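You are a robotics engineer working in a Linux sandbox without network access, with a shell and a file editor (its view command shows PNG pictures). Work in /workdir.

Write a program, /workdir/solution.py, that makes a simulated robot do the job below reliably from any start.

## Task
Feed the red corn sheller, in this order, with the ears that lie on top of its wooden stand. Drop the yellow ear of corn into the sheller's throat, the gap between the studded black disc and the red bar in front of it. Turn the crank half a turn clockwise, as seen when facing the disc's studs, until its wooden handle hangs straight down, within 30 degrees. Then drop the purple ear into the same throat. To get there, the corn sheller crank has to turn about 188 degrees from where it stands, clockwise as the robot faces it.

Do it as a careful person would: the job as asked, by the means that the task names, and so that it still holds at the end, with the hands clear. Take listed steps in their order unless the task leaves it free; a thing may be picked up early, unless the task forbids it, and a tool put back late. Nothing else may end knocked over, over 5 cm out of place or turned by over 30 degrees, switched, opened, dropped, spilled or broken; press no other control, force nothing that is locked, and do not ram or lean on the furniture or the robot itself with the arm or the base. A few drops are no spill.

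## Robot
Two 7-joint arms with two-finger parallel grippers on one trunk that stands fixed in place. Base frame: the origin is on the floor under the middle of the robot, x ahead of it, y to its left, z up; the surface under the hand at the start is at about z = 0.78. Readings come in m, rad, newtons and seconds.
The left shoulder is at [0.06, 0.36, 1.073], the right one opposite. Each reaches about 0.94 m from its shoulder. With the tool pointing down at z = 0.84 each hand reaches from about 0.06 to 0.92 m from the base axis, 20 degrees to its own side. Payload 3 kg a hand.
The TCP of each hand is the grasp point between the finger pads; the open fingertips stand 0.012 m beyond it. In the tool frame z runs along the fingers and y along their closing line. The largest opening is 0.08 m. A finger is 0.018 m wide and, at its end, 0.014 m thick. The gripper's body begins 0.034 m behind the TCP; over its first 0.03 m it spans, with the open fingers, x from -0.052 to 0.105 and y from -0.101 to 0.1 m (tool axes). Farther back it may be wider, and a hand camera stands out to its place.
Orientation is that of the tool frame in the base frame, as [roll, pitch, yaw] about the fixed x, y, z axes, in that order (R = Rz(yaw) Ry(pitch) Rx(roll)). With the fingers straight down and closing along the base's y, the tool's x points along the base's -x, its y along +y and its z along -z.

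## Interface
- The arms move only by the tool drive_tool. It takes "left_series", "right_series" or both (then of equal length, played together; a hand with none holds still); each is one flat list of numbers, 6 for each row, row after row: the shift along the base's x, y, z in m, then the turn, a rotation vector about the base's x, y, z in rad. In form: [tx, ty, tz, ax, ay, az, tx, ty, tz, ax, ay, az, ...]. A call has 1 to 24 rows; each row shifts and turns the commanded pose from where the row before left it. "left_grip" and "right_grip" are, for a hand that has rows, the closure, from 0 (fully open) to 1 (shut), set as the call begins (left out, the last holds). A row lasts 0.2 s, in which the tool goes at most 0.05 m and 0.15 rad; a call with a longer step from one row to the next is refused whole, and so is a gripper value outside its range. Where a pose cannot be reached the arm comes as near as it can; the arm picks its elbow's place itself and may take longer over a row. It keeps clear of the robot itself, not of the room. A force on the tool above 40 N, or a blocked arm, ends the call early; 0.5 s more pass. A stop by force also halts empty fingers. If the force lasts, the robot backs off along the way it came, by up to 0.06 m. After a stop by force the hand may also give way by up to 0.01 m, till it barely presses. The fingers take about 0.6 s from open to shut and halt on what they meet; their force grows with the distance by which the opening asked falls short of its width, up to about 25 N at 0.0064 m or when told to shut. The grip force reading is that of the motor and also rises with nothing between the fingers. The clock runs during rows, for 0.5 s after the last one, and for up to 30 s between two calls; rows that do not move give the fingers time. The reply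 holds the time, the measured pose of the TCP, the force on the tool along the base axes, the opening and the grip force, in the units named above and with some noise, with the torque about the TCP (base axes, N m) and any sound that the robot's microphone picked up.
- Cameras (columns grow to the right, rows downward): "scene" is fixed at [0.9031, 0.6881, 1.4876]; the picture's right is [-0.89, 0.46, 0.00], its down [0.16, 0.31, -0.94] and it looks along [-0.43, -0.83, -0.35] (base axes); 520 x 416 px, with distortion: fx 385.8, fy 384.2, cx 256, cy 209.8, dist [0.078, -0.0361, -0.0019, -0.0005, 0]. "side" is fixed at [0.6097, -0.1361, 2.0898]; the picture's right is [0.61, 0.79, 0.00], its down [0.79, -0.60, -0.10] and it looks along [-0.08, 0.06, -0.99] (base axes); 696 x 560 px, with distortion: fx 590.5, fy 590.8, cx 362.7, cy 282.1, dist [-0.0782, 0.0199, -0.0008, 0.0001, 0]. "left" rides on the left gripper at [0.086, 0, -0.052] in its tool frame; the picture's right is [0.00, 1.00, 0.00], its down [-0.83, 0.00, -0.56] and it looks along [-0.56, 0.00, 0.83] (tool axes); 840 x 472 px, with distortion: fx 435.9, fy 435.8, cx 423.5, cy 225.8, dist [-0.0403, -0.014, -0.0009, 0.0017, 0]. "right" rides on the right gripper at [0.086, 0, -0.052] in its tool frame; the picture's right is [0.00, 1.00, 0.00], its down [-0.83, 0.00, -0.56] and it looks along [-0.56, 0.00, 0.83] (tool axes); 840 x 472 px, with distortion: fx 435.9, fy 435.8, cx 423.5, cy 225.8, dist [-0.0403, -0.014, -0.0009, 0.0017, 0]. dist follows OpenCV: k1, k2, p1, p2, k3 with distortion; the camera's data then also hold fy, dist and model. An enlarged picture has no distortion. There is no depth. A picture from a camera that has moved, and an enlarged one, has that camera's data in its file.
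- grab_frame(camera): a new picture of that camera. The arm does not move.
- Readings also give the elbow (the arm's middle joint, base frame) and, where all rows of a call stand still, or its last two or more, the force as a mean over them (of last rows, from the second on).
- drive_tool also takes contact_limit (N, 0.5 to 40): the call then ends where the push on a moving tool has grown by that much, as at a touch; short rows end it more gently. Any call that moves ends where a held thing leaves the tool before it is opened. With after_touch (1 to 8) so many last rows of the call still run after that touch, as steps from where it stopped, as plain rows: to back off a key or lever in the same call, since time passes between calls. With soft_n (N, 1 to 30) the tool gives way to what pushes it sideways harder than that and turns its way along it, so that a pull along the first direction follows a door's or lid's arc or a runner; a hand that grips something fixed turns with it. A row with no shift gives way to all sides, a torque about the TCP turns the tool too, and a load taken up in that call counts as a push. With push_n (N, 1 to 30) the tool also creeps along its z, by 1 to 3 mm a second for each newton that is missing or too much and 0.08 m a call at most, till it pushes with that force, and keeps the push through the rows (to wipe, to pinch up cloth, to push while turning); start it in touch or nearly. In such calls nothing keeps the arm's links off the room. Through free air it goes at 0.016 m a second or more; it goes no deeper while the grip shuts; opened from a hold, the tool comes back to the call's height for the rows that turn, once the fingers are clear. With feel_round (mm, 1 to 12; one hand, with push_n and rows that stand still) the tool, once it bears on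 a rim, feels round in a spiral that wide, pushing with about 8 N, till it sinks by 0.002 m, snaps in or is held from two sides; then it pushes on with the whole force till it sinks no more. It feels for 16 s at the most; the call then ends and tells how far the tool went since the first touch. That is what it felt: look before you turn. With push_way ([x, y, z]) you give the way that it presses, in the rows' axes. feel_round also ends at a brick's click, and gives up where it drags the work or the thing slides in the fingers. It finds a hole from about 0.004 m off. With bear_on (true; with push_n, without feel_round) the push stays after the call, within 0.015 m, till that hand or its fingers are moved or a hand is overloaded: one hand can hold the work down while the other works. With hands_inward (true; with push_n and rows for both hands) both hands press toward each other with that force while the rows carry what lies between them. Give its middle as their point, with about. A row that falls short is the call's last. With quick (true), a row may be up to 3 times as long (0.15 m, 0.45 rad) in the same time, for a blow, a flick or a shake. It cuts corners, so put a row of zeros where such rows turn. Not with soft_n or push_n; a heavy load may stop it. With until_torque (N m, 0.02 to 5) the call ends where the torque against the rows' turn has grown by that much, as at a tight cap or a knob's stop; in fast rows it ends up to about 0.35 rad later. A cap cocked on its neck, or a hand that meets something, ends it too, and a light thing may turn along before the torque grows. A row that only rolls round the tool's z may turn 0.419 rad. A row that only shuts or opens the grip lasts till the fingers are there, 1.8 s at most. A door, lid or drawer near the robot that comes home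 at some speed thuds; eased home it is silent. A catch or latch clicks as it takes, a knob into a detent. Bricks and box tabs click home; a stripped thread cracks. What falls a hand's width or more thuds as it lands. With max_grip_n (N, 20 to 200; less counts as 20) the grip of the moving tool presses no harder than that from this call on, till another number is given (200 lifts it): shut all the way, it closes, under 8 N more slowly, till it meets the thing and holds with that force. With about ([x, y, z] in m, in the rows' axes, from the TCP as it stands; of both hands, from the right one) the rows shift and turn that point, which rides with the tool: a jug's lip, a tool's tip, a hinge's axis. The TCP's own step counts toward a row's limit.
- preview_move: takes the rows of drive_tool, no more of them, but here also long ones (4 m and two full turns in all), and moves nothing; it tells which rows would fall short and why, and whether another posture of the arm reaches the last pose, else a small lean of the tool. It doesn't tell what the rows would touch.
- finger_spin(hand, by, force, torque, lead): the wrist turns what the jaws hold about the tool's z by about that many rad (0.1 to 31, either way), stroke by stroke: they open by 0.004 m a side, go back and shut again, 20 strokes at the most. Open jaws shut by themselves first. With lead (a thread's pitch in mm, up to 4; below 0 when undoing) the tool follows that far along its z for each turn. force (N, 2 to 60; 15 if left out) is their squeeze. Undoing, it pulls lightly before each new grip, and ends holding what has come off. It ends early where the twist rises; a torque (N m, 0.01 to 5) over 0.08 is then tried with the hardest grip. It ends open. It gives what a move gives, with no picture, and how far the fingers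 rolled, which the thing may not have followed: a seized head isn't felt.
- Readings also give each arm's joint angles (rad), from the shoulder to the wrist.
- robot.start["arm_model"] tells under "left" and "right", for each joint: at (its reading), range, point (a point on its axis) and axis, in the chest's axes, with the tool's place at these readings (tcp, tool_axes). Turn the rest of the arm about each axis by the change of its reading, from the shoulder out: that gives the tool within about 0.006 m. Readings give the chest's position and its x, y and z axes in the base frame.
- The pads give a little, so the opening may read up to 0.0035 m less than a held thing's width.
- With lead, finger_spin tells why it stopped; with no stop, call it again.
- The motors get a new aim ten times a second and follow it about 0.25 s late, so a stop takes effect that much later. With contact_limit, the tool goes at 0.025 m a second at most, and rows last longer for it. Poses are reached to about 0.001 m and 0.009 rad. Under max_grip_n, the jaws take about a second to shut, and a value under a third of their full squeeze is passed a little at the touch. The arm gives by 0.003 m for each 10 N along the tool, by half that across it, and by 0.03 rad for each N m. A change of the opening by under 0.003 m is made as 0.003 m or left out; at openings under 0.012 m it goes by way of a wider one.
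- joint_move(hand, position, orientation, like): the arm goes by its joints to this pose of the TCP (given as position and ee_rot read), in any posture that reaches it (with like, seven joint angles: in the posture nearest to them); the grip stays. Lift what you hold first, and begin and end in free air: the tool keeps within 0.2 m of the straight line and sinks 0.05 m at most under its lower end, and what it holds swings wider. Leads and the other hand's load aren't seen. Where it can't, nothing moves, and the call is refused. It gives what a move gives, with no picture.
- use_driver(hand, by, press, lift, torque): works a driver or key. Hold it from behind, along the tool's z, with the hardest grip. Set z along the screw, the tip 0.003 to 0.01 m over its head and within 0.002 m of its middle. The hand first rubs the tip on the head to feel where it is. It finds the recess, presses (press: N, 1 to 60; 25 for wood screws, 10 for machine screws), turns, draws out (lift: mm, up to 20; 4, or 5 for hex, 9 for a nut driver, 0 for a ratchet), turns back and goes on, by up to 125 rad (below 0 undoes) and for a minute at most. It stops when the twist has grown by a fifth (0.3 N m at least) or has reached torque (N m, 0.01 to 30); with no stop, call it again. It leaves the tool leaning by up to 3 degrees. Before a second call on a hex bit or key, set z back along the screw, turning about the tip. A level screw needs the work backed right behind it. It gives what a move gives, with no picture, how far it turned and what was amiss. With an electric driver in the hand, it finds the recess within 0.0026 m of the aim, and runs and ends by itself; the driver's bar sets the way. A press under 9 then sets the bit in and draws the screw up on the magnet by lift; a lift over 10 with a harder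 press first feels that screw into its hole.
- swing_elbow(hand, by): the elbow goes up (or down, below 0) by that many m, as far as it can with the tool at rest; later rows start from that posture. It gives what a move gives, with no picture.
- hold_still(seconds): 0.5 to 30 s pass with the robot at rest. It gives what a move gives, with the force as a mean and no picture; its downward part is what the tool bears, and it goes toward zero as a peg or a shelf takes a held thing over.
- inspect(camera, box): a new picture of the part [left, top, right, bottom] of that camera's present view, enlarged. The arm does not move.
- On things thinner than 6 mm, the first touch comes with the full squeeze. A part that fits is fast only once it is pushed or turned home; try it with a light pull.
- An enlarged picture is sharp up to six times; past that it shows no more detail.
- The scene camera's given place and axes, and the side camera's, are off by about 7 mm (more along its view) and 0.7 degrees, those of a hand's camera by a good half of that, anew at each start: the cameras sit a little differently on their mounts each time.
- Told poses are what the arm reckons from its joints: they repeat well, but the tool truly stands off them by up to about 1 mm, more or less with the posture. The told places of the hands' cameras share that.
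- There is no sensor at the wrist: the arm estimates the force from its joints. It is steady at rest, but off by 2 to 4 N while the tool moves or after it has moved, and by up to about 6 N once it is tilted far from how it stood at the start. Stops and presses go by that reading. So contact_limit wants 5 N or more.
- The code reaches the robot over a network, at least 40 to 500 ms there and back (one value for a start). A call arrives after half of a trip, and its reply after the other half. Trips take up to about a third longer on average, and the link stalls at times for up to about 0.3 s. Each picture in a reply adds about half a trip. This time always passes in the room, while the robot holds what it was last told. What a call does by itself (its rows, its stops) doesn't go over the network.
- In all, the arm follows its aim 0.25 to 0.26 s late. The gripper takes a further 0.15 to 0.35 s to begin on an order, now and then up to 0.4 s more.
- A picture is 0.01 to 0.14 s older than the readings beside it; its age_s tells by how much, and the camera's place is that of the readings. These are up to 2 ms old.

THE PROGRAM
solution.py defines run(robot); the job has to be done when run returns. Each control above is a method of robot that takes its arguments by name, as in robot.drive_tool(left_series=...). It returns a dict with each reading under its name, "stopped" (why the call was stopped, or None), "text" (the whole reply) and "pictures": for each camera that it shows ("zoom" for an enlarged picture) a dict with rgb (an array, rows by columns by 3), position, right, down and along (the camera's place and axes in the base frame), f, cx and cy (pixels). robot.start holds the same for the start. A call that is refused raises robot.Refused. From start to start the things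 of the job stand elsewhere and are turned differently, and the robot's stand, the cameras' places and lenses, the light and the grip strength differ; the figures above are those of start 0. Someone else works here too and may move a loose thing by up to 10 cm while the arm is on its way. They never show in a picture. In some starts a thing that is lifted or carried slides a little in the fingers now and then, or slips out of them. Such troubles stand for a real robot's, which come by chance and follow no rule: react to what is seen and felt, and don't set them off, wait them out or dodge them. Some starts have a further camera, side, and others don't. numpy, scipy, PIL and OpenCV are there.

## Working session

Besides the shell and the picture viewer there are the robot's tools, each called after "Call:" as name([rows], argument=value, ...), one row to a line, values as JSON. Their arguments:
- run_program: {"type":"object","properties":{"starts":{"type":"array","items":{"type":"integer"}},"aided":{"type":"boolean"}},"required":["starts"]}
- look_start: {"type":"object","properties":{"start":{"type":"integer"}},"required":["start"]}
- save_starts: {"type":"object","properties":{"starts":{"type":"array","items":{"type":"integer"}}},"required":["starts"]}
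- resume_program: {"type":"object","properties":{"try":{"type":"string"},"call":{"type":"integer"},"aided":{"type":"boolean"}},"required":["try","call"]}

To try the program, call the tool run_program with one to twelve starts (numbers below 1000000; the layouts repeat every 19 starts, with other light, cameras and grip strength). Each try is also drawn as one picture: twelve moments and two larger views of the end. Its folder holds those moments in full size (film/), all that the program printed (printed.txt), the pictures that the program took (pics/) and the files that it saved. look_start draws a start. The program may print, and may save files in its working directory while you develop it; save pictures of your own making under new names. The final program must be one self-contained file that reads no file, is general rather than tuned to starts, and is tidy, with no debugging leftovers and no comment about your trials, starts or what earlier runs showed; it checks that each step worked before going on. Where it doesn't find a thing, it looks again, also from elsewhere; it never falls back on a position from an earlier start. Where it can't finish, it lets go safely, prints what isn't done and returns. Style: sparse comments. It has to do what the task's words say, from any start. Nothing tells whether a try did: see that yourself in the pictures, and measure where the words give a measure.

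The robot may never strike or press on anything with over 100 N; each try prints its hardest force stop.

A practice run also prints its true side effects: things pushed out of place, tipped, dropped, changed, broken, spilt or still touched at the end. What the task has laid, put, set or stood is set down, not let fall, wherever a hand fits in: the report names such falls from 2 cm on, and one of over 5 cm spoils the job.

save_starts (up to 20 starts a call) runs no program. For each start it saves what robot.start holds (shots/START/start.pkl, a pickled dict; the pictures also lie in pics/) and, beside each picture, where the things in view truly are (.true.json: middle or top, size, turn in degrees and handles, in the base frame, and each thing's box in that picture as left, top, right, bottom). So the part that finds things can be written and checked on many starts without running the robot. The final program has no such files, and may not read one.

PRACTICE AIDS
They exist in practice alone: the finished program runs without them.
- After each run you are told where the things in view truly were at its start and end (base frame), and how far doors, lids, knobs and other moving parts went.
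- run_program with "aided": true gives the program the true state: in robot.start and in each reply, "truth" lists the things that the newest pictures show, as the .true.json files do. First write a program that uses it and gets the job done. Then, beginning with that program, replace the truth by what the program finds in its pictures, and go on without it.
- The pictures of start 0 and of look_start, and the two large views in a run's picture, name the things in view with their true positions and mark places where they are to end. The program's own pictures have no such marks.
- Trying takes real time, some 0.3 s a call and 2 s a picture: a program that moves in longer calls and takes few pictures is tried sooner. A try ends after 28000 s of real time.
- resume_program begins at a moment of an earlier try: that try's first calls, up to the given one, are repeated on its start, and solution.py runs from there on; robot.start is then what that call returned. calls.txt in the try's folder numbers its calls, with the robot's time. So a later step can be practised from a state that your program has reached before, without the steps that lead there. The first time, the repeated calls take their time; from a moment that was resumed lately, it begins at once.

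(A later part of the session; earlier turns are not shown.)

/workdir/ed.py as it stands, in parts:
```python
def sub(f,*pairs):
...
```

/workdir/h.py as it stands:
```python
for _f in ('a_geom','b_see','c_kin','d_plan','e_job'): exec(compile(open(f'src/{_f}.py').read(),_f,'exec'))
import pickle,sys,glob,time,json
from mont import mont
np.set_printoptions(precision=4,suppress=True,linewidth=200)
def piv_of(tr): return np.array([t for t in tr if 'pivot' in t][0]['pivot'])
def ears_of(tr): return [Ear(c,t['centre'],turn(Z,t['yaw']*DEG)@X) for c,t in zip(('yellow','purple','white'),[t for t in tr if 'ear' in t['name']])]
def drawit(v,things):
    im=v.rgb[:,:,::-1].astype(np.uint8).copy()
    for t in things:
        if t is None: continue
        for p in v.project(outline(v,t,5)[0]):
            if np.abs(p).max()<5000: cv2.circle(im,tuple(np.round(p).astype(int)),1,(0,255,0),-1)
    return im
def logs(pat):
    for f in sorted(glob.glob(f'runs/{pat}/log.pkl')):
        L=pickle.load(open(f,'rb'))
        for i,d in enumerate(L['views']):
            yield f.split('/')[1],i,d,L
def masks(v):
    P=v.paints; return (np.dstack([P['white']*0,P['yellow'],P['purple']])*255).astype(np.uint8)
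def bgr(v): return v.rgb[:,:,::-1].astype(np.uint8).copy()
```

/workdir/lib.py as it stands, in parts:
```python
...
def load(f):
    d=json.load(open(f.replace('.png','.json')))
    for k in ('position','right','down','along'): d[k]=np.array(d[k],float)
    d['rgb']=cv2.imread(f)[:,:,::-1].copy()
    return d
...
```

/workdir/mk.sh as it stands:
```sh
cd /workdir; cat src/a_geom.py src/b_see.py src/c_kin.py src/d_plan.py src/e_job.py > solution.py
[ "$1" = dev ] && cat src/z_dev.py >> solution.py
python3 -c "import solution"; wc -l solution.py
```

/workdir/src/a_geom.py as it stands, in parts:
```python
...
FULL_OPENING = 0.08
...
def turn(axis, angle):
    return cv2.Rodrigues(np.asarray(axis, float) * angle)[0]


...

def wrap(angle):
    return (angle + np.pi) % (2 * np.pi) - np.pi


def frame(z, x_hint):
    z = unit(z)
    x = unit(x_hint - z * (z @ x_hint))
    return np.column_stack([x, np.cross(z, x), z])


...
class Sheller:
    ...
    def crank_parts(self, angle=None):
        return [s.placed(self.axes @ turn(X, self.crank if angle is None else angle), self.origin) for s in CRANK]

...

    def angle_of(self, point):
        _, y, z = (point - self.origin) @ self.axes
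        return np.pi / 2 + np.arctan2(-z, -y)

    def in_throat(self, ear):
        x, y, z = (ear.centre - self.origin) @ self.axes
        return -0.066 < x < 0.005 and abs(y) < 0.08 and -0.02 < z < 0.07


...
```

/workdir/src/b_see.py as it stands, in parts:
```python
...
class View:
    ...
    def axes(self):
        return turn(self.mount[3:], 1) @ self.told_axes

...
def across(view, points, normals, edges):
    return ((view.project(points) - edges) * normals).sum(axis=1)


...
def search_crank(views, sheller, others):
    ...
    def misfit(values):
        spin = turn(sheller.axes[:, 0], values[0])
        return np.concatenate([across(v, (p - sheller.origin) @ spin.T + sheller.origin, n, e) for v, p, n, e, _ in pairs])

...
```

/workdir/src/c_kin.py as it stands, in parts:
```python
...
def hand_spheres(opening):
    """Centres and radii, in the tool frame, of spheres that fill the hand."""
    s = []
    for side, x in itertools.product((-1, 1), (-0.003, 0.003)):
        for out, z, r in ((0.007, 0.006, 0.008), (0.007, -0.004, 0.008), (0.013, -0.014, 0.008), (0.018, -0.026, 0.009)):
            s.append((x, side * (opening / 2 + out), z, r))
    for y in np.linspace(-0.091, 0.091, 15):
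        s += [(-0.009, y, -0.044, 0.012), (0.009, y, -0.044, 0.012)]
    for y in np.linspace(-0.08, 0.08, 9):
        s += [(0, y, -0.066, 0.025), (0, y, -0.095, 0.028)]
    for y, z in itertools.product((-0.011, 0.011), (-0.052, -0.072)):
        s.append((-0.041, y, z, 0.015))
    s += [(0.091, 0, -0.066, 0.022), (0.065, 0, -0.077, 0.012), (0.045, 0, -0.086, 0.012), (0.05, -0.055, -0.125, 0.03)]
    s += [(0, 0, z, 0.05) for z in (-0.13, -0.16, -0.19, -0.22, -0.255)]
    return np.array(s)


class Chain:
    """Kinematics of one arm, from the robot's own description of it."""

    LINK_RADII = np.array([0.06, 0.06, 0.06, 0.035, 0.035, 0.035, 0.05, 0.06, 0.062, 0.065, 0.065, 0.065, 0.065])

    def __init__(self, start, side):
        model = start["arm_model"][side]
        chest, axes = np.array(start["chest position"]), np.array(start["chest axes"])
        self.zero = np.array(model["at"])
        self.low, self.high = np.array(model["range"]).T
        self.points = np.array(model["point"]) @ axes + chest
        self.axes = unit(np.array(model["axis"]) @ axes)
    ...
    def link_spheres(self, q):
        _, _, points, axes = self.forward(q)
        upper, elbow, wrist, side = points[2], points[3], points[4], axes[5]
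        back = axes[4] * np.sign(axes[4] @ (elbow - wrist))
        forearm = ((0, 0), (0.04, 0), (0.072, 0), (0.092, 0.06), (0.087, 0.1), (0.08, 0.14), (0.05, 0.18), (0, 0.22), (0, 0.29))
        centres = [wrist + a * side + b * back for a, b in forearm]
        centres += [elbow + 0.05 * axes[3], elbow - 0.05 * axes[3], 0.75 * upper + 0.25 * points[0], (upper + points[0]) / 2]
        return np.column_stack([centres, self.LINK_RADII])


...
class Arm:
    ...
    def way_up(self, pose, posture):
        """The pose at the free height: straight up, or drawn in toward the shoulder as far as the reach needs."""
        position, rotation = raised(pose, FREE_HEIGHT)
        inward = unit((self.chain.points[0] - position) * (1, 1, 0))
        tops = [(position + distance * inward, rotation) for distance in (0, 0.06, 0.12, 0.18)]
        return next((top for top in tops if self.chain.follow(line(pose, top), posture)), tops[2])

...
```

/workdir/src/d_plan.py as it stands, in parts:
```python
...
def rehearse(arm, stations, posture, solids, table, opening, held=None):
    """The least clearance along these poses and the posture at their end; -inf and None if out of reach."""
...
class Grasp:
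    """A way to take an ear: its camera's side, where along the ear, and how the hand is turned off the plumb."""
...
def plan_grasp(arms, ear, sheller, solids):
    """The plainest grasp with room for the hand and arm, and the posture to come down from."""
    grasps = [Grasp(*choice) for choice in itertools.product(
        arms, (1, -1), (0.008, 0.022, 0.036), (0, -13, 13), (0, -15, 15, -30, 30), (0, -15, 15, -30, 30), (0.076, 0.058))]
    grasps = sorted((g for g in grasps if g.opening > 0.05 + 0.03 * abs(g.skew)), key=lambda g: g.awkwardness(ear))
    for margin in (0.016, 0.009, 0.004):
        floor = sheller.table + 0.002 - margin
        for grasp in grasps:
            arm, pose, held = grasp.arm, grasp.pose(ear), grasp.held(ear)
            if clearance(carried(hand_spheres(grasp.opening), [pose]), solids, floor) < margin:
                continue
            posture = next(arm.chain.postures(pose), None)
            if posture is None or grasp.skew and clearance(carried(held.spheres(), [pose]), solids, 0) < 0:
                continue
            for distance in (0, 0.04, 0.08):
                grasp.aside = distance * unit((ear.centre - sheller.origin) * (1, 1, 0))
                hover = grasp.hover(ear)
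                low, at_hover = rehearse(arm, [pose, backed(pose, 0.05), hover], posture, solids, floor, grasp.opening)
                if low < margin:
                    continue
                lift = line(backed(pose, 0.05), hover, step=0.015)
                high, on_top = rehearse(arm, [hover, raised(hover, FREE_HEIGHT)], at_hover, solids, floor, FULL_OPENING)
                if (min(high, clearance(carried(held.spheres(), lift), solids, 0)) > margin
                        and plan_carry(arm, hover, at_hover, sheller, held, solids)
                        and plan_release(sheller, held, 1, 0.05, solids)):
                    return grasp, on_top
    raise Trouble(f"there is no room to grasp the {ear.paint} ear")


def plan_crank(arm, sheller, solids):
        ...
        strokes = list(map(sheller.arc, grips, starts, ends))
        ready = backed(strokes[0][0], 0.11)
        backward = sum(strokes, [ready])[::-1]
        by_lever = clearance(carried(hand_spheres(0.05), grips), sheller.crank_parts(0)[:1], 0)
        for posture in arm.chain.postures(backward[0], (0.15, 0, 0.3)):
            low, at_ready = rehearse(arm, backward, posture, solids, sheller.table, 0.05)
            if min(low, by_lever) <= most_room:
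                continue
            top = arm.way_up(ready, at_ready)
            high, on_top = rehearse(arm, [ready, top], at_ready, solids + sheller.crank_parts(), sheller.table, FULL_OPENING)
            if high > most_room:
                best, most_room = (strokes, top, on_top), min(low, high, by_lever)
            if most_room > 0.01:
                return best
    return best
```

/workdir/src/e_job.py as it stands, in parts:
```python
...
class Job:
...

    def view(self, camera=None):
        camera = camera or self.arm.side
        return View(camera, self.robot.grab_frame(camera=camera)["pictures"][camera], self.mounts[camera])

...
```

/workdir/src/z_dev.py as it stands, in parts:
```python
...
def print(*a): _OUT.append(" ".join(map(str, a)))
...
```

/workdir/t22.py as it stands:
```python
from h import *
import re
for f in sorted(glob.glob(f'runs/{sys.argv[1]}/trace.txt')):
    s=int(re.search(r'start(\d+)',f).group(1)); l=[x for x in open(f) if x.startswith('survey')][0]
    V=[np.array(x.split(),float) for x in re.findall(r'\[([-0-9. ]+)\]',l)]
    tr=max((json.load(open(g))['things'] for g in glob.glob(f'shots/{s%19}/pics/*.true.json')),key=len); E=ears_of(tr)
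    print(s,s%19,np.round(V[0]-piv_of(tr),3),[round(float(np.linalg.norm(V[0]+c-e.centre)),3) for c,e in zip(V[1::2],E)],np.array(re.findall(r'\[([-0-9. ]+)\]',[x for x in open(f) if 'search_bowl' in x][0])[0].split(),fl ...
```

Call:
run_program(starts=[486424,302373,140589,34687,909125,642917,768625,197167,23366,548566,926565,292806])

```text
start 486424: the program ran to its end; ended at 197 s after 95 calls; force stops 0; side effects: none; picture: runs/018_start486424/film.png
truly, at the start (base frame, m): dried corn ear middle [0.335, -0.063, 0.799], turned -151.0 degrees; corn sheller's throat top [0.575, -0.13, 0.985], turned 0.0 degrees; corn sheller crank middle [0.641, -0.127, 1.022], turned to 172.0 degrees (shut 0.0, open 360.0); dried corn ear middle [0.397, 0.187, 0.799], turned -79.0 degrees
truly, at the end (base frame, m): dried corn ear middle [0.581, -0.128, 1.008], turned -89.0 degrees; corn sheller's throat top [0.575, -0.13, 0.985], turned 0.0 degrees; corn sheller crank middle [0.641, -0.13, 0.978], turned to 360.0 degrees (shut 0.0, open 360.0); dried corn ear middle [0.555, -0.129, 1.037], turned -87.0 degrees
truly, parts that move: corn sheller crank turns from 0 (shut) to 360 (open) degrees: 172 at the start, 172 to 360.1 on the way, 360 at the end
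Both ears are in the throat and the crank's handle hangs down.
cpu 15 feeds 2 turns 2 stops 0

start 302373: the program ran to its end; ended at 174 s after 95 calls; force stops 0; side effects: none; picture: runs/018_start302373/film.png
truly, at the start (base frame, m): dried corn ear middle [0.402, -0.117, 0.799], turned 3.0 degrees; corn sheller's throat top [0.575, -0.18, 0.985], turned 0.0 degrees; corn sheller crank middle [0.641, -0.177, 1.022], turned to 172.0 degrees (shut 0.0, open 360.0); dried corn ear middle [0.461, 0.036, 0.799], turned -33.0 degrees
truly, at the end (base frame, m): dried corn ear middle [0.581, -0.182, 1.008], turned 89.0 degrees; corn sheller's throat top [0.575, -0.18, 0.985], turned 0.0 degrees; corn sheller crank middle [0.641, -0.18, 0.978], turned to 359.6 degrees (shut 0.0, open 360.0); dried corn ear middle [0.555, -0.176, 1.036], turned -93.0 degrees
truly, parts that move: corn sheller crank turns from 0 (shut) to 360 (open) degrees: 172 at the start, 172 to 359.7 on the way, 359.6 at the end
Both ears are in the throat and the crank's handle hangs down.
cpu 15 feeds 2 turns 2 stops 0

start 140589: the program ran to its end; ended at 196 s after 95 calls; force stops 0; side effects: none; picture: runs/018_start140589/film.png
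truly, at the start (base frame, m): dried corn ear middle [0.311, -0.068, 0.799], turned 165.0 degrees; corn sheller's throat top [0.575, -0.13, 0.985], turned 0.0 degrees; corn sheller crank middle [0.641, -0.127, 1.022], turned to 172.0 degrees (shut 0.0, open 360.0); dried corn ear middle [0.462, 0.129, 0.799], turned -31.0 degrees
truly, at the end (base frame, m): dried corn ear middle [0.581, -0.133, 1.008], turned 89.0 degrees; corn sheller's throat top [0.575, -0.13, 0.985], turned 0.0 degrees; corn sheller crank middle [0.641, -0.13, 0.978], turned to 359.5 degrees (shut 0.0, open 360.0); dried corn ear middle [0.555, -0.123, 1.036], turned -93.0 degrees
truly, parts that move: corn sheller crank turns from 0 (shut) to 360 (open) degrees: 172 at the start, 171.3 to 359.5 on the way, 359.5 at the end
Both ears are in the throat and the crank's handle hangs down.
cpu 15 feeds 2 turns 2 stops 0

start 34687: the program ran to its end; ended at 183 s after 95 calls; force stops 0; side effects: none; picture: runs/018_start34687/film.png
truly, at the start (base frame, m): dried corn ear middle [0.313, 0.009, 0.799], turned -179.0 degrees; corn sheller's throat top [0.575, -0.08, 0.985], turned 0.0 degrees; corn sheller crank middle [0.641, -0.077, 1.022], turned to 172.0 degrees (shut 0.0, open 360.0); dried corn ear middle [0.381, 0.209, 0.799], turned 115.0 degrees
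truly, at the end (base frame, m): dried corn ear middle [0.581, -0.078, 1.008], turned -89.0 degrees; corn sheller's throat top [0.575, -0.08, 0.985], turned 0.0 degrees; corn sheller crank middle [0.641, -0.081, 0.978], turned to 358.4 degrees (shut 0.0, open 360.0); dried corn ear middle [0.555, -0.081, 1.036], turned 93.0 degrees
truly, parts that move: corn sheller crank turns from 0 (shut) to 360 (open) degrees: 172 at the start, 172 to 358.5 on the way, 358.4 at the end
Both ears are in the throat and the crank's handle hangs down.
cpu 15 feeds 2 turns 2 stops 0

start 909125: the program ran to its end; ended at 214 s after 95 calls; force stops 0; side effects: none; picture: runs/018_start909125/film.png
truly, at the start (base frame, m): dried corn ear middle [0.354, -0.113, 0.799], turned 140.0 degrees; corn sheller's throat top [0.575, -0.18, 0.985], turned 0.0 degrees; corn sheller crank middle [0.641, -0.177, 1.022], turned to 172.0 degrees (shut 0.0, open 360.0); dried corn ear middle [0.437, 0.134, 0.799], turned -110.0 degrees
truly, at the end (base frame, m): dried corn ear middle [0.581, -0.187, 1.008], turned 89.0 degrees; corn sheller's throat top [0.575, -0.18, 0.985], turned 0.0 degrees; corn sheller crank middle [0.641, -0.181, 0.978], turned to 357.9 degrees (shut 0.0, open 360.0); dried corn ear middle [0.556, -0.164, 1.036], turned -93.0 degrees
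truly, parts that move: corn sheller crank turns from 0 (shut) to 360 (open) degrees: 172 at the start, 171.8 to 357.9 on the way, 357.9 at the end
Both ears are in the throat and the crank's handle hangs down.
cpu 15 feeds 2 turns 2 stops 0

start 642917: the program ran to its end; ended at 218 s after 95 calls; force stops 0; side effects: none; picture: runs/018_start642917/film.png
truly, at the start (base frame, m): dried corn ear middle [0.312, 0.0, 0.799], turned -114.0 degrees; corn sheller's throat top [0.575, -0.08, 0.985], turned 0.0 degrees; corn sheller crank middle [0.641, -0.077, 1.022], turned to 172.0 degrees (shut 0.0, open 360.0); dried corn ear middle [0.409, 0.191, 0.799], turned -146.0 degrees
truly, at the end (base frame, m): dried corn ear middle [0.581, -0.077, 1.008], turned -89.0 degrees; corn sheller's throat top [0.575, -0.08, 0.985], turned 0.0 degrees; corn sheller crank middle [0.641, -0.081, 0.978], turned to 357.4 degrees (shut 0.0, open 360.0); dried corn ear middle [0.555, -0.077, 1.037], turned -87.0 degrees
truly, parts that move: corn sheller crank turns from 0 (shut) to 360 (open) degrees: 172 at the start, 171.9 to 357.4 on the way, 357.4 at the end
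Both ears are in the throat and the crank's handle hangs down.
cpu 15 feeds 2 turns 2 stops 0

start 768625: the program ran to its end; ended at 193 s after 95 calls; force stops 0; side effects: none; picture: runs/018_start768625/film.png
truly, at the start (base frame, m): dried corn ear middle [0.364, -0.001, 0.799], turned 13.0 degrees; corn sheller's throat top [0.575, -0.08, 0.985], turned 0.0 degrees; corn sheller crank middle [0.641, -0.077, 1.022], turned to 172.0 degrees (shut 0.0, open 360.0); dried corn ear middle [0.396, 0.248, 0.799], turned -105.0 degrees
truly, at the end (base frame, m): dried corn ear middle [0.581, -0.078, 1.008], turned 89.0 degrees; corn sheller's throat top [0.575, -0.08, 0.985], turned 0.0 degrees; corn sheller crank middle [0.641, -0.08, 0.978], turned to 359.9 degrees (shut 0.0, open 360.0); dried corn ear middle [0.555, -0.073, 1.037], turned -93.0 degrees
truly, parts that move: corn sheller crank turns from 0 (shut) to 360 (open) degrees: 172 at the start, 171.2 to 360.2 on the way, 359.9 at the end
Both ears are in the throat and the crank's handle hangs down.
cpu 14 feeds 2 turns 2 stops 0

start 197167: the program ran to its end; ended at 174 s after 95 calls; force stops 0; side effects: none; picture: runs/018_start197167/film.png
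truly, at the start (base frame, m): dried corn ear middle [0.462, -0.057, 0.799], turned -74.0 degrees; corn sheller's throat top [0.625, -0.08, 0.985], turned 0.0 degrees; corn sheller crank middle [0.691, -0.077, 1.022], turned to 172.0 degrees (shut 0.0, open 360.0); dried corn ear middle [0.534, 0.271, 0.799], turned -176.0 degrees
truly, at the end (base frame, m): dried corn ear middle [0.631, -0.077, 1.008], turned -89.0 degrees; corn sheller's throat top [0.625, -0.08, 0.985], turned 0.0 degrees; corn sheller crank middle [0.691, -0.081, 0.978], turned to 358.2 degrees (shut 0.0, open 360.0); dried corn ear middle [0.605, -0.078, 1.037], turned -87.0 degrees
truly, parts that move: corn sheller crank turns from 0 (shut) to 360 (open) degrees: 172 at the start, 172 to 358.2 on the way, 358.2 at the end
Both ears are in the throat and the crank's handle hangs down.
cpu 15 feeds 2 turns 2 stops 0

start 23366: the program ran to its end; ended at 175 s after 95 calls; force stops 0; side effects: none; picture: runs/018_start23366/film.png
truly, at the start (base frame, m): dried corn ear middle [0.451, -0.029, 0.799], turned -83.0 degrees; corn sheller's throat top [0.625, -0.08, 0.985], turned 0.0 degrees; corn sheller crank middle [0.691, -0.077, 1.022], turned to 172.0 degrees (shut 0.0, open 360.0); dried corn ear middle [0.523, 0.224, 0.799], turned -176.0 degrees
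truly, at the end (base frame, m): dried corn ear middle [0.631, -0.074, 1.008], turned -89.0 degrees; corn sheller's throat top [0.625, -0.08, 0.985], turned 0.0 degrees; corn sheller crank middle [0.691, -0.08, 0.978], turned to 359.8 degrees (shut 0.0, open 360.0); dried corn ear middle [0.605, -0.082, 1.036], turned -87.0 degrees
truly, parts that move: corn sheller crank turns from 0 (shut) to 360 (open) degrees: 172 at the start, 172 to 359.8 on the way, 359.8 at the end
Both ears are in the throat and the crank's handle hangs down.
cpu 15 feeds 2 turns 2 stops 0

start 548566: the program ran to its end; ended at 172 s after 95 calls; force stops 0; side effects: none; picture: runs/018_start548566/film.png
truly, at the start (base frame, m): dried corn ear middle [0.429, -0.031, 0.799], turned -94.0 degrees; corn sheller's throat top [0.575, -0.08, 0.985], turned 0.0 degrees; corn sheller crank middle [0.641, -0.077, 1.022], turned to 172.0 degrees (shut 0.0, open 360.0); dried corn ear middle [0.534, 0.15, 0.799], turned 28.0 degrees
truly, at the end (base frame, m): dried corn ear middle [0.581, -0.076, 1.008], turned -89.0 degrees; corn sheller's throat top [0.575, -0.08, 0.985], turned 0.0 degrees; corn sheller crank middle [0.641, -0.08, 0.978], turned to 359.8 degrees (shut 0.0, open 360.0); dried corn ear middle [0.555, -0.084, 1.036], turned 93.0 degrees
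truly, parts that move: corn sheller crank turns from 0 (shut) to 360 (open) degrees: 172 at the start, 172 to 359.8 on the way, 359.8 at the end
Both ears are in the throat and the crank's handle hangs down.
cpu 15 feeds 2 turns 2 stops 0

start 926565: the program ran to its end; ended at 183 s after 95 calls; force stops 0; side effects: none; picture: runs/018_start926565/film.png
truly, at the start (base frame, m): dried corn ear middle [0.459, -0.044, 0.799], turned 80.0 degrees; corn sheller's throat top [0.625, -0.13, 0.985], turned 0.0 degrees; corn sheller crank middle [0.691, -0.127, 1.022], turned to 172.0 degrees (shut 0.0, open 360.0); dried corn ear middle [0.509, 0.118, 0.799], turned 129.0 degrees
truly, at the end (base frame, m): dried corn ear middle [0.631, -0.129, 1.008], turned 89.0 degrees; corn sheller's throat top [0.625, -0.13, 0.985], turned 0.0 degrees; corn sheller crank middle [0.691, -0.13, 0.978], turned to 360.0 degrees (shut 0.0, open 360.0); dried corn ear middle [0.605, -0.125, 1.036], turned 87.0 degrees
truly, parts that move: corn sheller crank turns from 0 (shut) to 360 (open) degrees: 172 at the start, 171.5 to 360 on the way, 360 at the end
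Both ears are in the throat and the crank's handle hangs down.
cpu 15 feeds 2 turns 2 stops 0

start 292806: the program ran to its end; ended at 208 s after 95 calls; force stops 0; side effects: none; picture: runs/018_start292806/film.png
truly, at the start (base frame, m): dried corn ear middle [0.434, -0.124, 0.799], turned -127.0 degrees; corn sheller's throat top [0.625, -0.18, 0.985], turned 0.0 degrees; corn sheller crank middle [0.691, -0.177, 1.022], turned to 172.0 degrees (shut 0.0, open 360.0); dried corn ear middle [0.553, 0.171, 0.799], turned -157.0 degrees
truly, at the end (base frame, m): dried corn ear middle [0.631, -0.175, 1.008], turned -89.0 degrees; corn sheller's throat top [0.625, -0.18, 0.985], turned 0.0 degrees; corn sheller crank middle [0.691, -0.181, 0.978], turned to 358.3 degrees (shut 0.0, open 360.0); dried corn ear middle [0.606, -0.195, 1.036], turned 94.0 degrees
truly, parts that move: corn sheller crank turns from 0 (shut) to 360 (open) degrees: 172 at the start, 171.7 to 358.3 on the way, 358.3 at the end
Both ears are in the throat and the crank's handle hangs down.
cpu 15 feeds 2 turns 2 stops 0
```

```bash
cd /workdir && python3 t22.py '01[78]*'
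```

```text
237561 4 [-0.001  0.    -0.001] [0.001, 0.001] [-0.012 -0.006]
355705 6 [ 0.     0.    -0.002] [0.001, 0.001] [-0.015 -0.006]
400821 16 [ 0.     0.    -0.002] [0.002, 0.001] [-0.015 -0.006]
40962 17 [ 0.    -0.001  0.   ] [0.001, 0.003] [-0.015 -0.006]
469733 15 [-0.001  0.     0.001] [0.002, 0.002] [-0.015 -0.006]
540249 3 [ 0.     0.    -0.001] [0.0, 0.001] [-0.015 -0.006]
574341 9 [ 0.     0.001 -0.002] [0.001, 0.001] [-0.015 -0.006]
592554 1 [-0.001  0.    -0.002] [0.002, 0.002] [-0.015 -0.006]
623838 11 [0.    0.    0.001] [0.003, 0.002] [-0.015 -0.006]
684040 2 [ 0.     0.    -0.002] [0.001, 0.001] [-0.015 -0.006]
864329 0 [ 0.     0.    -0.002] [0.002, 0.002] [-0.015 -0.006]
896430 10 [0.    0.    0.002] [0.003, 0.003] [-0.015 -0.006]
140589 8 [ 0.     0.    -0.002] [0.002, 0.001] [-0.015 -0.006]
197167 4 [-0.001  0.002 -0.004] [0.003, 0.005] [-0.015 -0.006]
23366 15 [ 0.001 -0.001  0.001] [0.003, 0.003] [-0.015 -0.006]
292806 16 [0.001 0.    0.003] [0.004, 0.004] [-0.015 -0.003]
302373 7 [0. 0. 0.] [0.001, 0.002] [-0.015 -0.006]
34687 12 [ 0.     0.    -0.001] [0.001, 0.0] [-0.015 -0.006]
486424 5 [0. 0. 0.] [0.001, 0.001] [-0.015 -0.003]
548566 17 [0.    0.    0.001] [0.002, 0.003] [-0.015 -0.006]
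642917 14 [ 0.001  0.    -0.002] [0.001, 0.002] [-0.015 -0.006]
768625 18 [ 0.     0.001 -0.001] [0.001, 0.001] [-0.015 -0.006]
909125 13 [-0.001  0.    -0.002] [0.002, 0.002] [-0.015 -0.006]
926565 11 [0.001 0.    0.001] [0.003, 0.003] [-0.015 -0.006]
```

```bash
cd /workdir && python3 -c "
import json,glob
tr=max((json.load(open(g))['things'] for g in glob.glob('shots/0/pics/*.true.json')),key=len)
for t in tr: print(t)
"; cat src/y_fault.py
```

```text
{'name': 'dried corn ear', 'centre': [0.331, -0.137, 0.799], 'size': [0.15, 0.041, 0.041], 'yaw': 54.0, 'tilt': 1, 'foot_top_z': [0.777, 0.821], 'box': [246, 233, 316, 253]}
{'name': "corn sheller's throat", 'top': [0.575, -0.18, 0.985], 'size': [0.07, 0.176], 'yaw': 0.0}
{'name': 'corn sheller crank', 'centre': [0.641, -0.177, 1.022], 'handles': [[0.785, -0.159, 1.149]], 'moves': 'turns', 'axis': [1.0, 0.0, 0.0], 'pivot': [0.6, -0.18, 1.0], 'now': 172.0, 'shut_open': [0.0, 360.0], 'box': [298, 325, 439, 468]}
{'name': 'dried corn ear', 'centre': [0.468, 0.068, 0.799], 'size': [0.15, 0.041, 0.041], 'yaw': -54.0, 'tilt': 1, 'foot_top_z': [0.777, 0.821], 'box': [379, 200, 410, 269]}


# ---- fault injection, development only
_F = {}
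_survey = Job.survey
def _s(self):
    _survey(self)
    rng = np.random.default_rng(int(self.robot.start["pictures"]["scene"]["rgb"].sum()))
    for p in ("yellow", "purple"):
        _F[p] = rng.choice([0.05, 0.3, 0.5, 0.6, 0.7, 0.8, 0.9, 1.0])
        if rng.random() < 0.4:
            self.ears[p] = self.ears[p].placed(np.eye(3), rng.choice([0.011, 0.03, 0.08]) * unit((-1, rng.uniform(-1, 1), 0)))
            _F[p + "_moved"] = 1
    _print("faults", {k: float(v) for k, v in _F.items()})
Job.survey = _s
_carry = Job.carry_to_throat
def _c(self, held):
    part = _F.pop(held.paint, None)
    if part is None: return _carry(self, held)
    arm = self.arm
    stations, way = plan_carry(arm, arm.pose, arm.joints, self.sheller, held, self.obstacles())
    poses = polyline([arm.aim, *stations], step=0.03)
    arm.drive(poses[:max(1, int(part * len(poses)))])
    _print("slip at", (arm.pose[0] - self.sheller.origin).round(3))
    arm.grip(0.05); arm.wait(0.5); arm.grip(0)
Job.carry_to_throat = _c
```

View /workdir/runs/018_start909125/film.png

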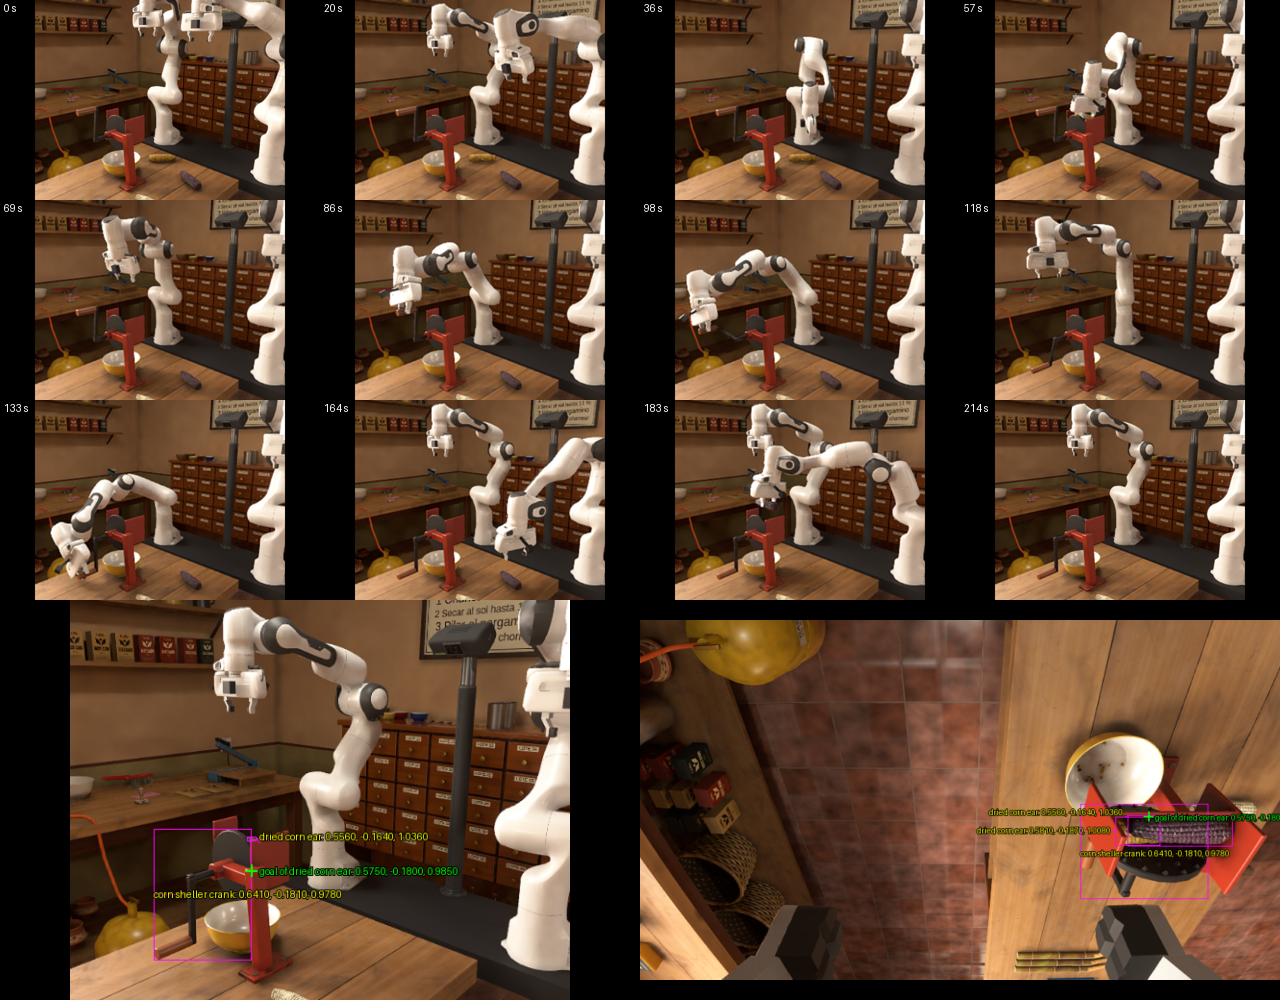

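```bash
cd /workdir && cat > t25.py <<'EOF'
import re,glob,sys,numpy as np
rows=[]
for f in sorted(glob.glob('runs/01[2-9]_*/trace.txt')+glob.glob('runs/02*/trace.txt')):
    g=None
    for l in open(f):
        m=re.search(r'plan_grasp -> \[Grasp\((\w+),(-?1),([0-9.]+),\[([-0-9. ]+)\]',l)
        if m: g=(float(m.group(3)),np.array(m.group(4).split(),float))
        m=re.search(r'in_hand -> Ear\((\w+),\[([-0-9. ]+)\],\[([-0-9. ]+)\]',l)
        if m:
            c=np.array(m.group(2).split(),float); a=np.array(m.group(3).split(),float); a*=np.sign(a[0])
            rows.append((f.split('/')[1],m.group(1),g[0],round(c[0]+g[0]*np.cos(np.radians(g[1][1])),4),round(c[2]+g[0]*np.sin(np.radians(g[1][1])),4),round(np.degrees(np.arcsin(a[2]))-g[1][1],1)))
print(len(rows))
for k in (3,4,5):
    print(sorted(rows,key=lambda r:-abs(r[k]))[:5])
EOF
python3 t25.py | sed 's/np.float64//g'
```

```text
105
[('012_start77715', 'purple', 0.008, (-0.009), (-0.002), (-5.7)), ('012_start999331', 'purple', 0.008, (-0.007), (-0.001), (-6.2)), ('016_start17', 'yellow', 0.036, (0.0058), (-0.0003), (-1.5)), ('013_start29', 'purple', 0.036, (0.0042), (-0.001), (-1.5)), ('012_start1032', 'purple', 0.008, (0.004), (-0.003), (-3.4))]
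[('017_start623838', 'yellow', 0.008, (-0.001), (0.007), (2.2)), ('016_start11', 'yellow', 0.008, (-0.001), (0.006), (0.9)), ('012_start400018', 'yellow', 0.008, (-0.001), (0.005), (-1.4)), ('018_start926565', 'yellow', 0.008, (-0.001), (0.005), (-0.2)), ('017_start896430', 'yellow', 0.008, (0.0), (0.004), (-2.5))]
[('012_start999331', 'purple', 0.008, (-0.007), (-0.001), (-6.2)), ('012_start77715', 'purple', 0.008, (-0.009), (-0.002), (-5.7)), ('017_start592554', 'yellow', 0.008, (0.001), (0.002), (-5.7)), ('017_start574341', 'yellow', 0.008, (0.0), (0.001), (-4.9)), ('016_start17', 'purple', 0.008, (0.002), (-0.002), (-4.6))]
```

```bash
cd /workdir && cat t23.py && time python3 t23.py 300 | tail -40
```

```text
from h import *
from multiprocessing import Pool
class R: pass
def one(a):
    s,seed=a; rng=np.random.default_rng(seed*19+s)
    r=R(); r.start=pickle.load(open(f'shots/{s}/start.pkl','rb'))
    arms=[Arm(r,k,r.start) for k in SIDES]
    tr=max((json.load(open(f))['things'] for f in glob.glob(f'shots/{s}/pics/*.true.json')),key=len)
    piv=piv_of(tr); E=ears_of(tr); sh=Sheller(piv,0,-8*DEG); bowl=bowl_solids(piv+[-0.015,-0.005,-0.22]); k=seed%2
    if k: sh.crank=np.pi
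    solids=sh.solids()+bowl+E[k+1:]
    while True:
        e=Ear(E[k].paint,E[k].centre+turn(Z,rng.uniform(0,7))@X*rng.uniform(0.04,0.1),turn(Z,rng.uniform(-.5,.5))@E[k].axis)
        if clearance(e.spheres(),solids,0)>0.01 and e.centre[0]>0.27: break
    t=time.time()
    try: g,q=plan_grasp(arms,e,sh,solids); g=(g.arm.side,g.offset,*np.round(np.array([g.roll,g.pitch,g.skew])/DEG),g.opening)
    except Trouble: g=None
    return s,e.paint,e.centre-piv,e.axis,round(clearance(e.spheres(),solids,0),3),g,round(time.time()-t,1)
res=Pool(2).map(one,list(itertools.product(range(19),range(int(sys.argv[1])))))
print(len(res),'fail',sum(r[5] is None for r in res),'max t',max(r[6] for r in res))
for r in res:
    if r[5] is None or r[5][1]>0.04 or r[5][3]<-40: print(r)
(11, 'yellow', array([-0.1164,  0.0678, -0.201 ]), array([0.2975, 0.9547, 0.    ]), np.float64(0.015), None, 1.7)
(15, 'yellow', array([-0.129 ,  0.0075, -0.201 ]), array([-0.1492, -0.9888,  0.    ]), np.float64(0.013), None, 1.8)
(15, 'yellow', array([-0.1366,  0.0044, -0.201 ]), array([-0.2231, -0.9748,  0.    ]), np.float64(0.017), None, 1.8)
(15, 'yellow', array([-0.1449,  0.0049, -0.201 ]), array([-0.101 , -0.9949,  0.    ]), np.float64(0.026), None, 1.8)
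(16, 'yellow', array([-0.1249,  0.0619, -0.201 ]), array([-0.5541, -0.8324,  0.    ]), np.float64(0.024), None, 1.8)
(16, 'yellow', array([-0.1237,  0.0596, -0.201 ]), array([-0.5298, -0.8481,  0.    ]), np.float64(0.022), None, 1.8)
(16, 'yellow', array([-0.1204,  0.0617, -0.201 ]), array([-0.1469, -0.9892,  0.    ]), np.float64(0.015), None, 1.9)
(16, 'yellow', array([-0.1231,  0.0427, -0.201 ]), array([-0.3045, -0.9525,  0.    ]), np.float64(0.015), None, 1.8)
(17, 'yellow', array([-0.1247,  0.0312, -0.201 ]), array([-0.0121, -0.9999,  0.    ]), np.float64(0.011), None, 1.8)
(17, 'yellow', array([-0.1117,  0.0909, -0.201 ]), array([-0.1102, -0.9939,  0.    ]), np.float64(0.015), None, 1.8)
(17, 'purple', array([ 0.0021,  0.1949, -0.201 ]), array([0.9954, 0.096 , 0.    ]), np.float64(0.014), None, 1.6)
(17, 'yellow', array([-0.1422, -0.0028, -0.201 ]), array([-0.1125, -0.9936,  0.    ]), np.float64(0.022), None, 1.8)
(17, 'yellow', array([-0.13  , -0.0014, -0.201 ]), array([-0.195 , -0.9808,  0.    ]), np.float64(0.012), None, 1.7)
(17, 'yellow', array([-0.108 ,  0.0714, -0.201 ]), array([-0.2923, -0.9563,  0.    ]), np.float64(0.013), None, 1.8)
(17, 'yellow', array([-0.1073,  0.085 , -0.201 ]), array([-0.4002, -0.9164,  0.    ]), np.float64(0.02), None, 1.8)
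(17, 'yellow', array([-0.1212,  0.0329, -0.201 ]), array([-0.4778, -0.8785,  0.    ]), np.float64(0.01), None, 1.8)
(17, 'yellow', array([-0.0906,  0.1012, -0.201 ]), array([-0.2788, -0.9604,  0.    ]), np.float64(0.01), None, 1.8)
(17, 'yellow', array([-0.1417, -0.0368, -0.201 ]), array([ 0.0898, -0.996 ,  0.    ]), np.float64(0.024), None, 1.8)
(17, 'yellow', array([-0.1108,  0.0896, -0.201 ]), array([-0.4233, -0.906 ,  0.    ]), np.float64(0.025), None, 1.8)
(17, 'yellow', array([-0.1249,  0.0488, -0.201 ]), array([-0.2578, -0.9662,  0.    ]), np.float64(0.018), None, 1.8)
(17, 'yellow', array([-0.1137,  0.0802, -0.201 ]), array([-0.0554, -0.9985,  0.    ]), np.float64(0.011), None, 1.8)
(17, 'purple', array([ 0.0239,  0.1965, -0.201 ]), array([0.9992, 0.0394, 0.    ]), np.float64(0.017), None, 1.6)
(17, 'yellow', array([-0.1431, -0.0407, -0.201 ]), array([ 0.1864, -0.9825,  0.    ]), np.float64(0.027), None, 1.8)
(17, 'yellow', array([-0.0926,  0.0873, -0.201 ]), array([-0.5352, -0.8447,  0.    ]), np.float64(0.014), None, 1.8)
(17, 'yellow', array([-0.1113,  0.0739, -0.201 ]), array([-0.4313, -0.9022,  0.    ]), np.float64(0.019), None, 1.8)
(17, 'yellow', array([-0.1001,  0.0894, -0.201 ]), array([-0.5075, -0.8616,  0.    ]), np.float64(0.02), None, 1.8)
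(17, 'yellow', array([-0.125 ,  0.0373, -0.201 ]), array([-0.0614, -0.9981,  0.    ]), np.float64(0.013), None, 1.8)
(17, 'purple', array([ 0.0217,  0.2016, -0.201 ]), array([0.9997, 0.0243, 0.    ]), np.float64(0.022), None, 1.6)
(17, 'yellow', array([-0.1291, -0.0033, -0.201 ]), array([ 0.2502, -0.9682,  0.    ]), np.float64(0.01), None, 1.8)
(17, 'yellow', array([-0.1226,  0.067 , -0.201 ]), array([ 0.0699, -0.9976,  0.    ]), np.float64(0.01), None, 2.1)
(17, 'yellow', array([-0.1437, -0.03  , -0.201 ]), array([-0.0686, -0.9976,  0.    ]), np.float64(0.022), None, 2.2)
(17, 'yellow', array([-0.1263,  0.0388, -0.201 ]), array([-0.278 , -0.9606,  0.    ]), np.float64(0.017), None, 1.9)
(17, 'yellow', array([-0.1209,  0.0591, -0.201 ]), array([-0.1501, -0.9887,  0.    ]), np.float64(0.015), None, 1.9)
(17, 'yellow', array([-0.1417,  0.0102, -0.201 ]), array([ 0.3252, -0.9457,  0.    ]), np.float64(0.017), None, 2.1)
(17, 'yellow', array([-0.1242,  0.0622, -0.201 ]), array([-0.1816, -0.9834,  0.    ]), np.float64(0.019), None, 1.9)
(17, 'yellow', array([-0.1337,  0.0664, -0.201 ]), array([-0.4013, -0.916 ,  0.    ]), np.float64(0.033), None, 1.7)
(17, 'yellow', array([-0.1218,  0.064 , -0.201 ]), array([-0.402 , -0.9156,  0.    ]), np.float64(0.022), None, 1.8)
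(17, 'yellow', array([-0.1181,  0.0447, -0.201 ]), array([-0.272 , -0.9623,  0.    ]), np.float64(0.012), None, 1.8)
(17, 'purple', array([ 0.0123,  0.196 , -0.201 ]), array([ 1.    , -0.0042,  0.    ]), np.float64(0.018), None, 1.8)
(17, 'yellow', array([-0.1362,  0.0748, -0.201 ]), array([-0.4822, -0.876 ,  0.    ]), np.float64(0.038), None, 1.9)
real	5m39.555s
user	9m54.952s
sys	0m10.265s
```

```bash
cd /workdir && sh mk.sh && python3 - <<'EOF'
import ast,re,collections
src=open('solution.py').read(); tree=ast.parse(src)
names=collections.Counter(re.findall(r'[A-Za-z_]\w*',src))
for n in ast.walk(tree):
    if isinstance(n,(ast.FunctionDef,ast.ClassDef)) and names[n.name]<2: print('unused def',n.name)
    if isinstance(n,ast.FunctionDef):
        loads={x.id for x in ast.walk(n) if isinstance(x,ast.Name) and isinstance(x.ctx,ast.Load)}
        stores={x.id for x in ast.walk(n) if isinstance(x,ast.Name) and isinstance(x.ctx,ast.Store)}|{a.arg for a in n.args.args}
        u=stores-loads-{'_','self'}
        if u: print('unused in',n.name,u)
for n in tree.body:
    if isinstance(n,ast.Assign):
        for t in ast.walk(n.targets[0]):
            if isinstance(t,ast.Name) and names[t.id]<2: print('unused const',t.id)
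attrs=collections.Counter(x.attr for x in ast.walk(tree) if isinstance(x,ast.Attribute) and isinstance(x.ctx,ast.Load))
print('attrs never read',{x.attr for x in ast.walk(tree) if isinstance(x,ast.Attribute) and isinstance(x.ctx,ast.Store)}-set(attrs))
print('methods used once or never',[(f.name,attrs[f.name]) for c in tree.body if isinstance(c,ast.ClassDef) for f in c.body if isinstance(f,ast.FunctionDef) and attrs[f.name]<2 and f.name!='__init__'])
for i,l in enumerate(src.split('\n'),1):
    if len(l)>120: print(i,len(l),l)
print([l.strip() for l in src.split('\n') if '#' in l and '-----' not in l])
EOF
grep -n "self.view(" solution.py; grep -n "open(\|print(" solution.py
```

```text
1208 solution.py
unused def wrap
unused def run
unused def angle_of
attrs never read set()
methods used once or never [('hit', 1), ('swung', 1), ('arc', 1), ('angle_of', 0), ('rays', 1), ('holds', 1), ('sees', 1), ('link_spheres', 1), ('wait', 1), ('awkwardness', 1), ('survey', 1), ('find_ear', 1), ('try_feeding', 1), ('in_hand', 1), ('carry_to_throat', 1), ('put_back', 1), ('try_turning', 1), ('holds_handle', 1), ('feed_after', 1), ('clear_hands', 1)]
471 123         return np.concatenate([across(v, (p - sheller.origin) @ spin.T + sheller.origin, n, e) for v, p, n, e, _ in pairs])
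615 121         for out, z, r in ((0.007, 0.006, 0.008), (0.007, -0.004, 0.008), (0.013, -0.014, 0.008), (0.018, -0.026, 0.009)):
694 128         forearm = ((0, 0), (0.04, 0), (0.072, 0), (0.092, 0.06), (0.087, 0.1), (0.08, 0.14), (0.05, 0.18), (0, 0.22), (0, 0.29))
696 125         centres += [elbow + 0.05 * axes[3], elbow - 0.05 * axes[3], 0.75 * upper + 0.25 * points[0], (upper + points[0]) / 2]
889 122         arms, (1, -1), (0.008, 0.022, 0.036), (0, -13, 13), (0, -15, 15, -30, 30), (0, -15, 15, -30, 30), (0.076, 0.058))]
941 125             high, on_top = rehearse(arm, [ready, top], at_ready, solids + sheller.crank_parts(), sheller.table, FULL_OPENING)
['FREE_HEIGHT = TABLE_GUESS + 0.48  # a hand up here clears everything on the stand', 'TOUCH = 8  # N', 'HANGING = 25 * DEG  # the handle counts as hanging down within this', "# The sheller's frame: origin in the middle of the disc's studded face, x along the shaft", "# toward the crank, z up. The crank's angle is 0 with the handle up and grows clockwise.", 'BOWL_PROFILE = ((0.0, 0.02, 0.066), (0.02, 0.04, 0.081), (0.04, 0.06, 0.09), (0.06, 0.077, 0.095))  # from, to, radius', '(0.04, 0.0168), (0.06, 0.0132), (0.071, 0.0105), (0.075, 0.007)])  # butt to tip: place, radius', 'hue = 1.4 * green - blue  # nearly the same in sun and shade', 'for reach in (12, 8, 5, 3, 3):  # pixels', 'for reach in (14, 12, 9, 6, 4, 3, 3):  # mm', 'low[3] = 0.62  # keeps the elbow from stretching', "# Places to look from, in the sheller's frame: hand, eye, target."]
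992:        return self.view()
1013:            views.append(self.view())
1098:        views, fixtures = [self.view()], self.fixtures()
1109:        ear = fit_ear([self.view()], held.placed(rotation, position), [], IN_HAND, rotation)
1201:            print(f"Stopped: {trouble}. Not done: {'; '.join(name for name, _ in steps[k:])}.")
1204:        print("Both ears are in the throat and the crank's handle hangs down.")
1208:        print(f"The hands aren't back at rest: {trouble}.")
```

```bash
cd /workdir && cat > e.py <<'EOF'
from ed import sub
sub('src/a_geom.py', ('def wrap(angle):', 'def frame('), '', ('    def angle_of(', '    def in_throat('), '')
sub('src/b_see.py', '''        spin = turn(sheller.axes[:, 0], values[0])
        return np.concatenate([across(v, (p - sheller.origin) @ spin.T + sheller.origin, n, e) for v, p, n, e, _ in pairs])''',
'''        spin, pivot = turn(sheller.axes[:, 0], values[0]), sheller.origin
        return np.concatenate([across(v, (p - pivot) @ spin.T + pivot, n, e) for v, p, n, e, _ in pairs])''')
sub('src/c_kin.py', ('    s = []\n    for side, x in', '    for y in np.linspace(-0.091'), '''    finger = ((0.007, 0.006, 0.008), (0.007, -0.004, 0.008), (0.013, -0.014, 0.008), (0.018, -0.026, 0.009))
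    s = [(x, side * (opening / 2 + out), z, r) for side in (-1, 1) for x in (-0.003, 0.003) for out, z, r in finger]
''', ('        forearm = ((0, 0)', '        return np.column_stack([centres, self.LINK_RADII])'), '''        centres = [wrist + a * side + b * back for a, b in self.FOREARM]
        centres += [elbow + offset * axes[3] for offset in (0.05, -0.05)]
        centres += [upper + part * (points[0] - upper) for part in (0.25, 0.5)]
''', '    LINK_RADII = np', '''    FOREARM = ((0, 0), (0.04, 0), (0.072, 0), (0.092, 0.06), (0.087, 0.1), (0.08, 0.14), (0.05, 0.18),
               (0, 0.22), (0, 0.29))
    LINK_RADII = np''')
sub('src/d_plan.py', ('    grasps = [Grasp(*choice)', '    grasps = sorted('), '''    offsets, rolls, leans, openings = (0.008, 0.022, 0.036), (0, -13, 13), (0, -15, 15, -30, 30), (0.076, 0.058)
    grasps = [Grasp(*choice) for choice in itertools.product(arms, (1, -1), offsets, rolls, leans, leans, openings)]
''', '''            top = arm.way_up(ready, at_ready)
            high, on_top = rehearse(arm, [ready, top], at_ready, solids + sheller.crank_parts(), sheller.table, FULL_OPENING)''',
'''            top, with_crank = arm.way_up(ready, at_ready), solids + sheller.crank_parts()
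            high, on_top = rehearse(arm, [ready, top], at_ready, with_crank, sheller.table, FULL_OPENING)''')
sub('src/e_job.py', '''    def view(self, camera=None):
        camera = camera or self.arm.side''', '''    def view(self):
        camera = self.arm.side''')
EOF
python3 e.py && sh mk.sh && awk 'length>120' solution.py; python3 - <<'EOF'
import re,glob,collections
M=collections.defaultdict(list)
for f in glob.glob('runs/01[2-9]_*/trace.txt'):
    for l in open(f):
        m=re.search(r'search_ear -> \[Ear\((\w+),\[([-0-9. ]+)\].*\),([0-9.]+)\]',l)
        if m: M[m.group(1),'throat' if float(m.group(2).split()[2])>-0.05 else 'stand'].append((float(m.group(3)),f[5:-10]))
        m=re.search(r'still_there -> (Ear\((\w+)|None).* match \[([0-9.]+)',l)
        if m: M[m.group(2),'still'].append((float(m.group(3)),f[5:-10]))
        m=re.search(r'fit_sheller -> .*\),([0-9.]+)\]',l)
        if m: M['sheller'].append((float(m.group(1)),f[5:-10]))
for k,v in M.items(): print(k,len(v),sorted(v)[:4])
EOF
```

```text
1200 solution.py
sheller 114 [(0.741, '017_start237561'), (0.748, '012_start77715'), (0.75, '017_start623838'), (0.752, '013_start30')]
('yellow', 'stand') 132 [(0.905, '012_start77715'), (0.908, '013_start29'), (0.909, '013_start29'), (0.911, '012_start77715')]
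('purple', 'stand') 168 [(0.867, '013_start28'), (0.868, '013_start28'), (0.874, '012_start20444'), (0.882, '016_start15')]
('white', 'stand') 168 [(0.706, '018_start768625'), (0.709, '018_start768625'), (0.726, '017_start684040'), (0.728, '015_start10')]
('yellow', 'still') 138 [(0.862, '012_start77715'), (0.868, '013_start31'), (0.884, '013_start29'), (0.893, '012_start77715')]
('yellow', 'throat') 108 [(0.751, '018_start909125'), (0.754, '018_start909125'), (0.757, '018_start768625'), (0.759, '013_start31')]
('purple', 'still') 144 [(0.879, '017_start623838'), (0.887, '013_start27'), (0.892, '012_start77715'), (0.892, '012_start77715')]
('purple', 'throat') 51 [(0.772, '017_start623838'), (0.782, '012_start400018'), (0.801, '013_start26'), (0.807, '016_start11')]
(None, 'still') 4 [(0.761, '012_start999331'), (0.81, '013_start26'), (0.95, '013_start30'), (0.96, '013_start28')]
```

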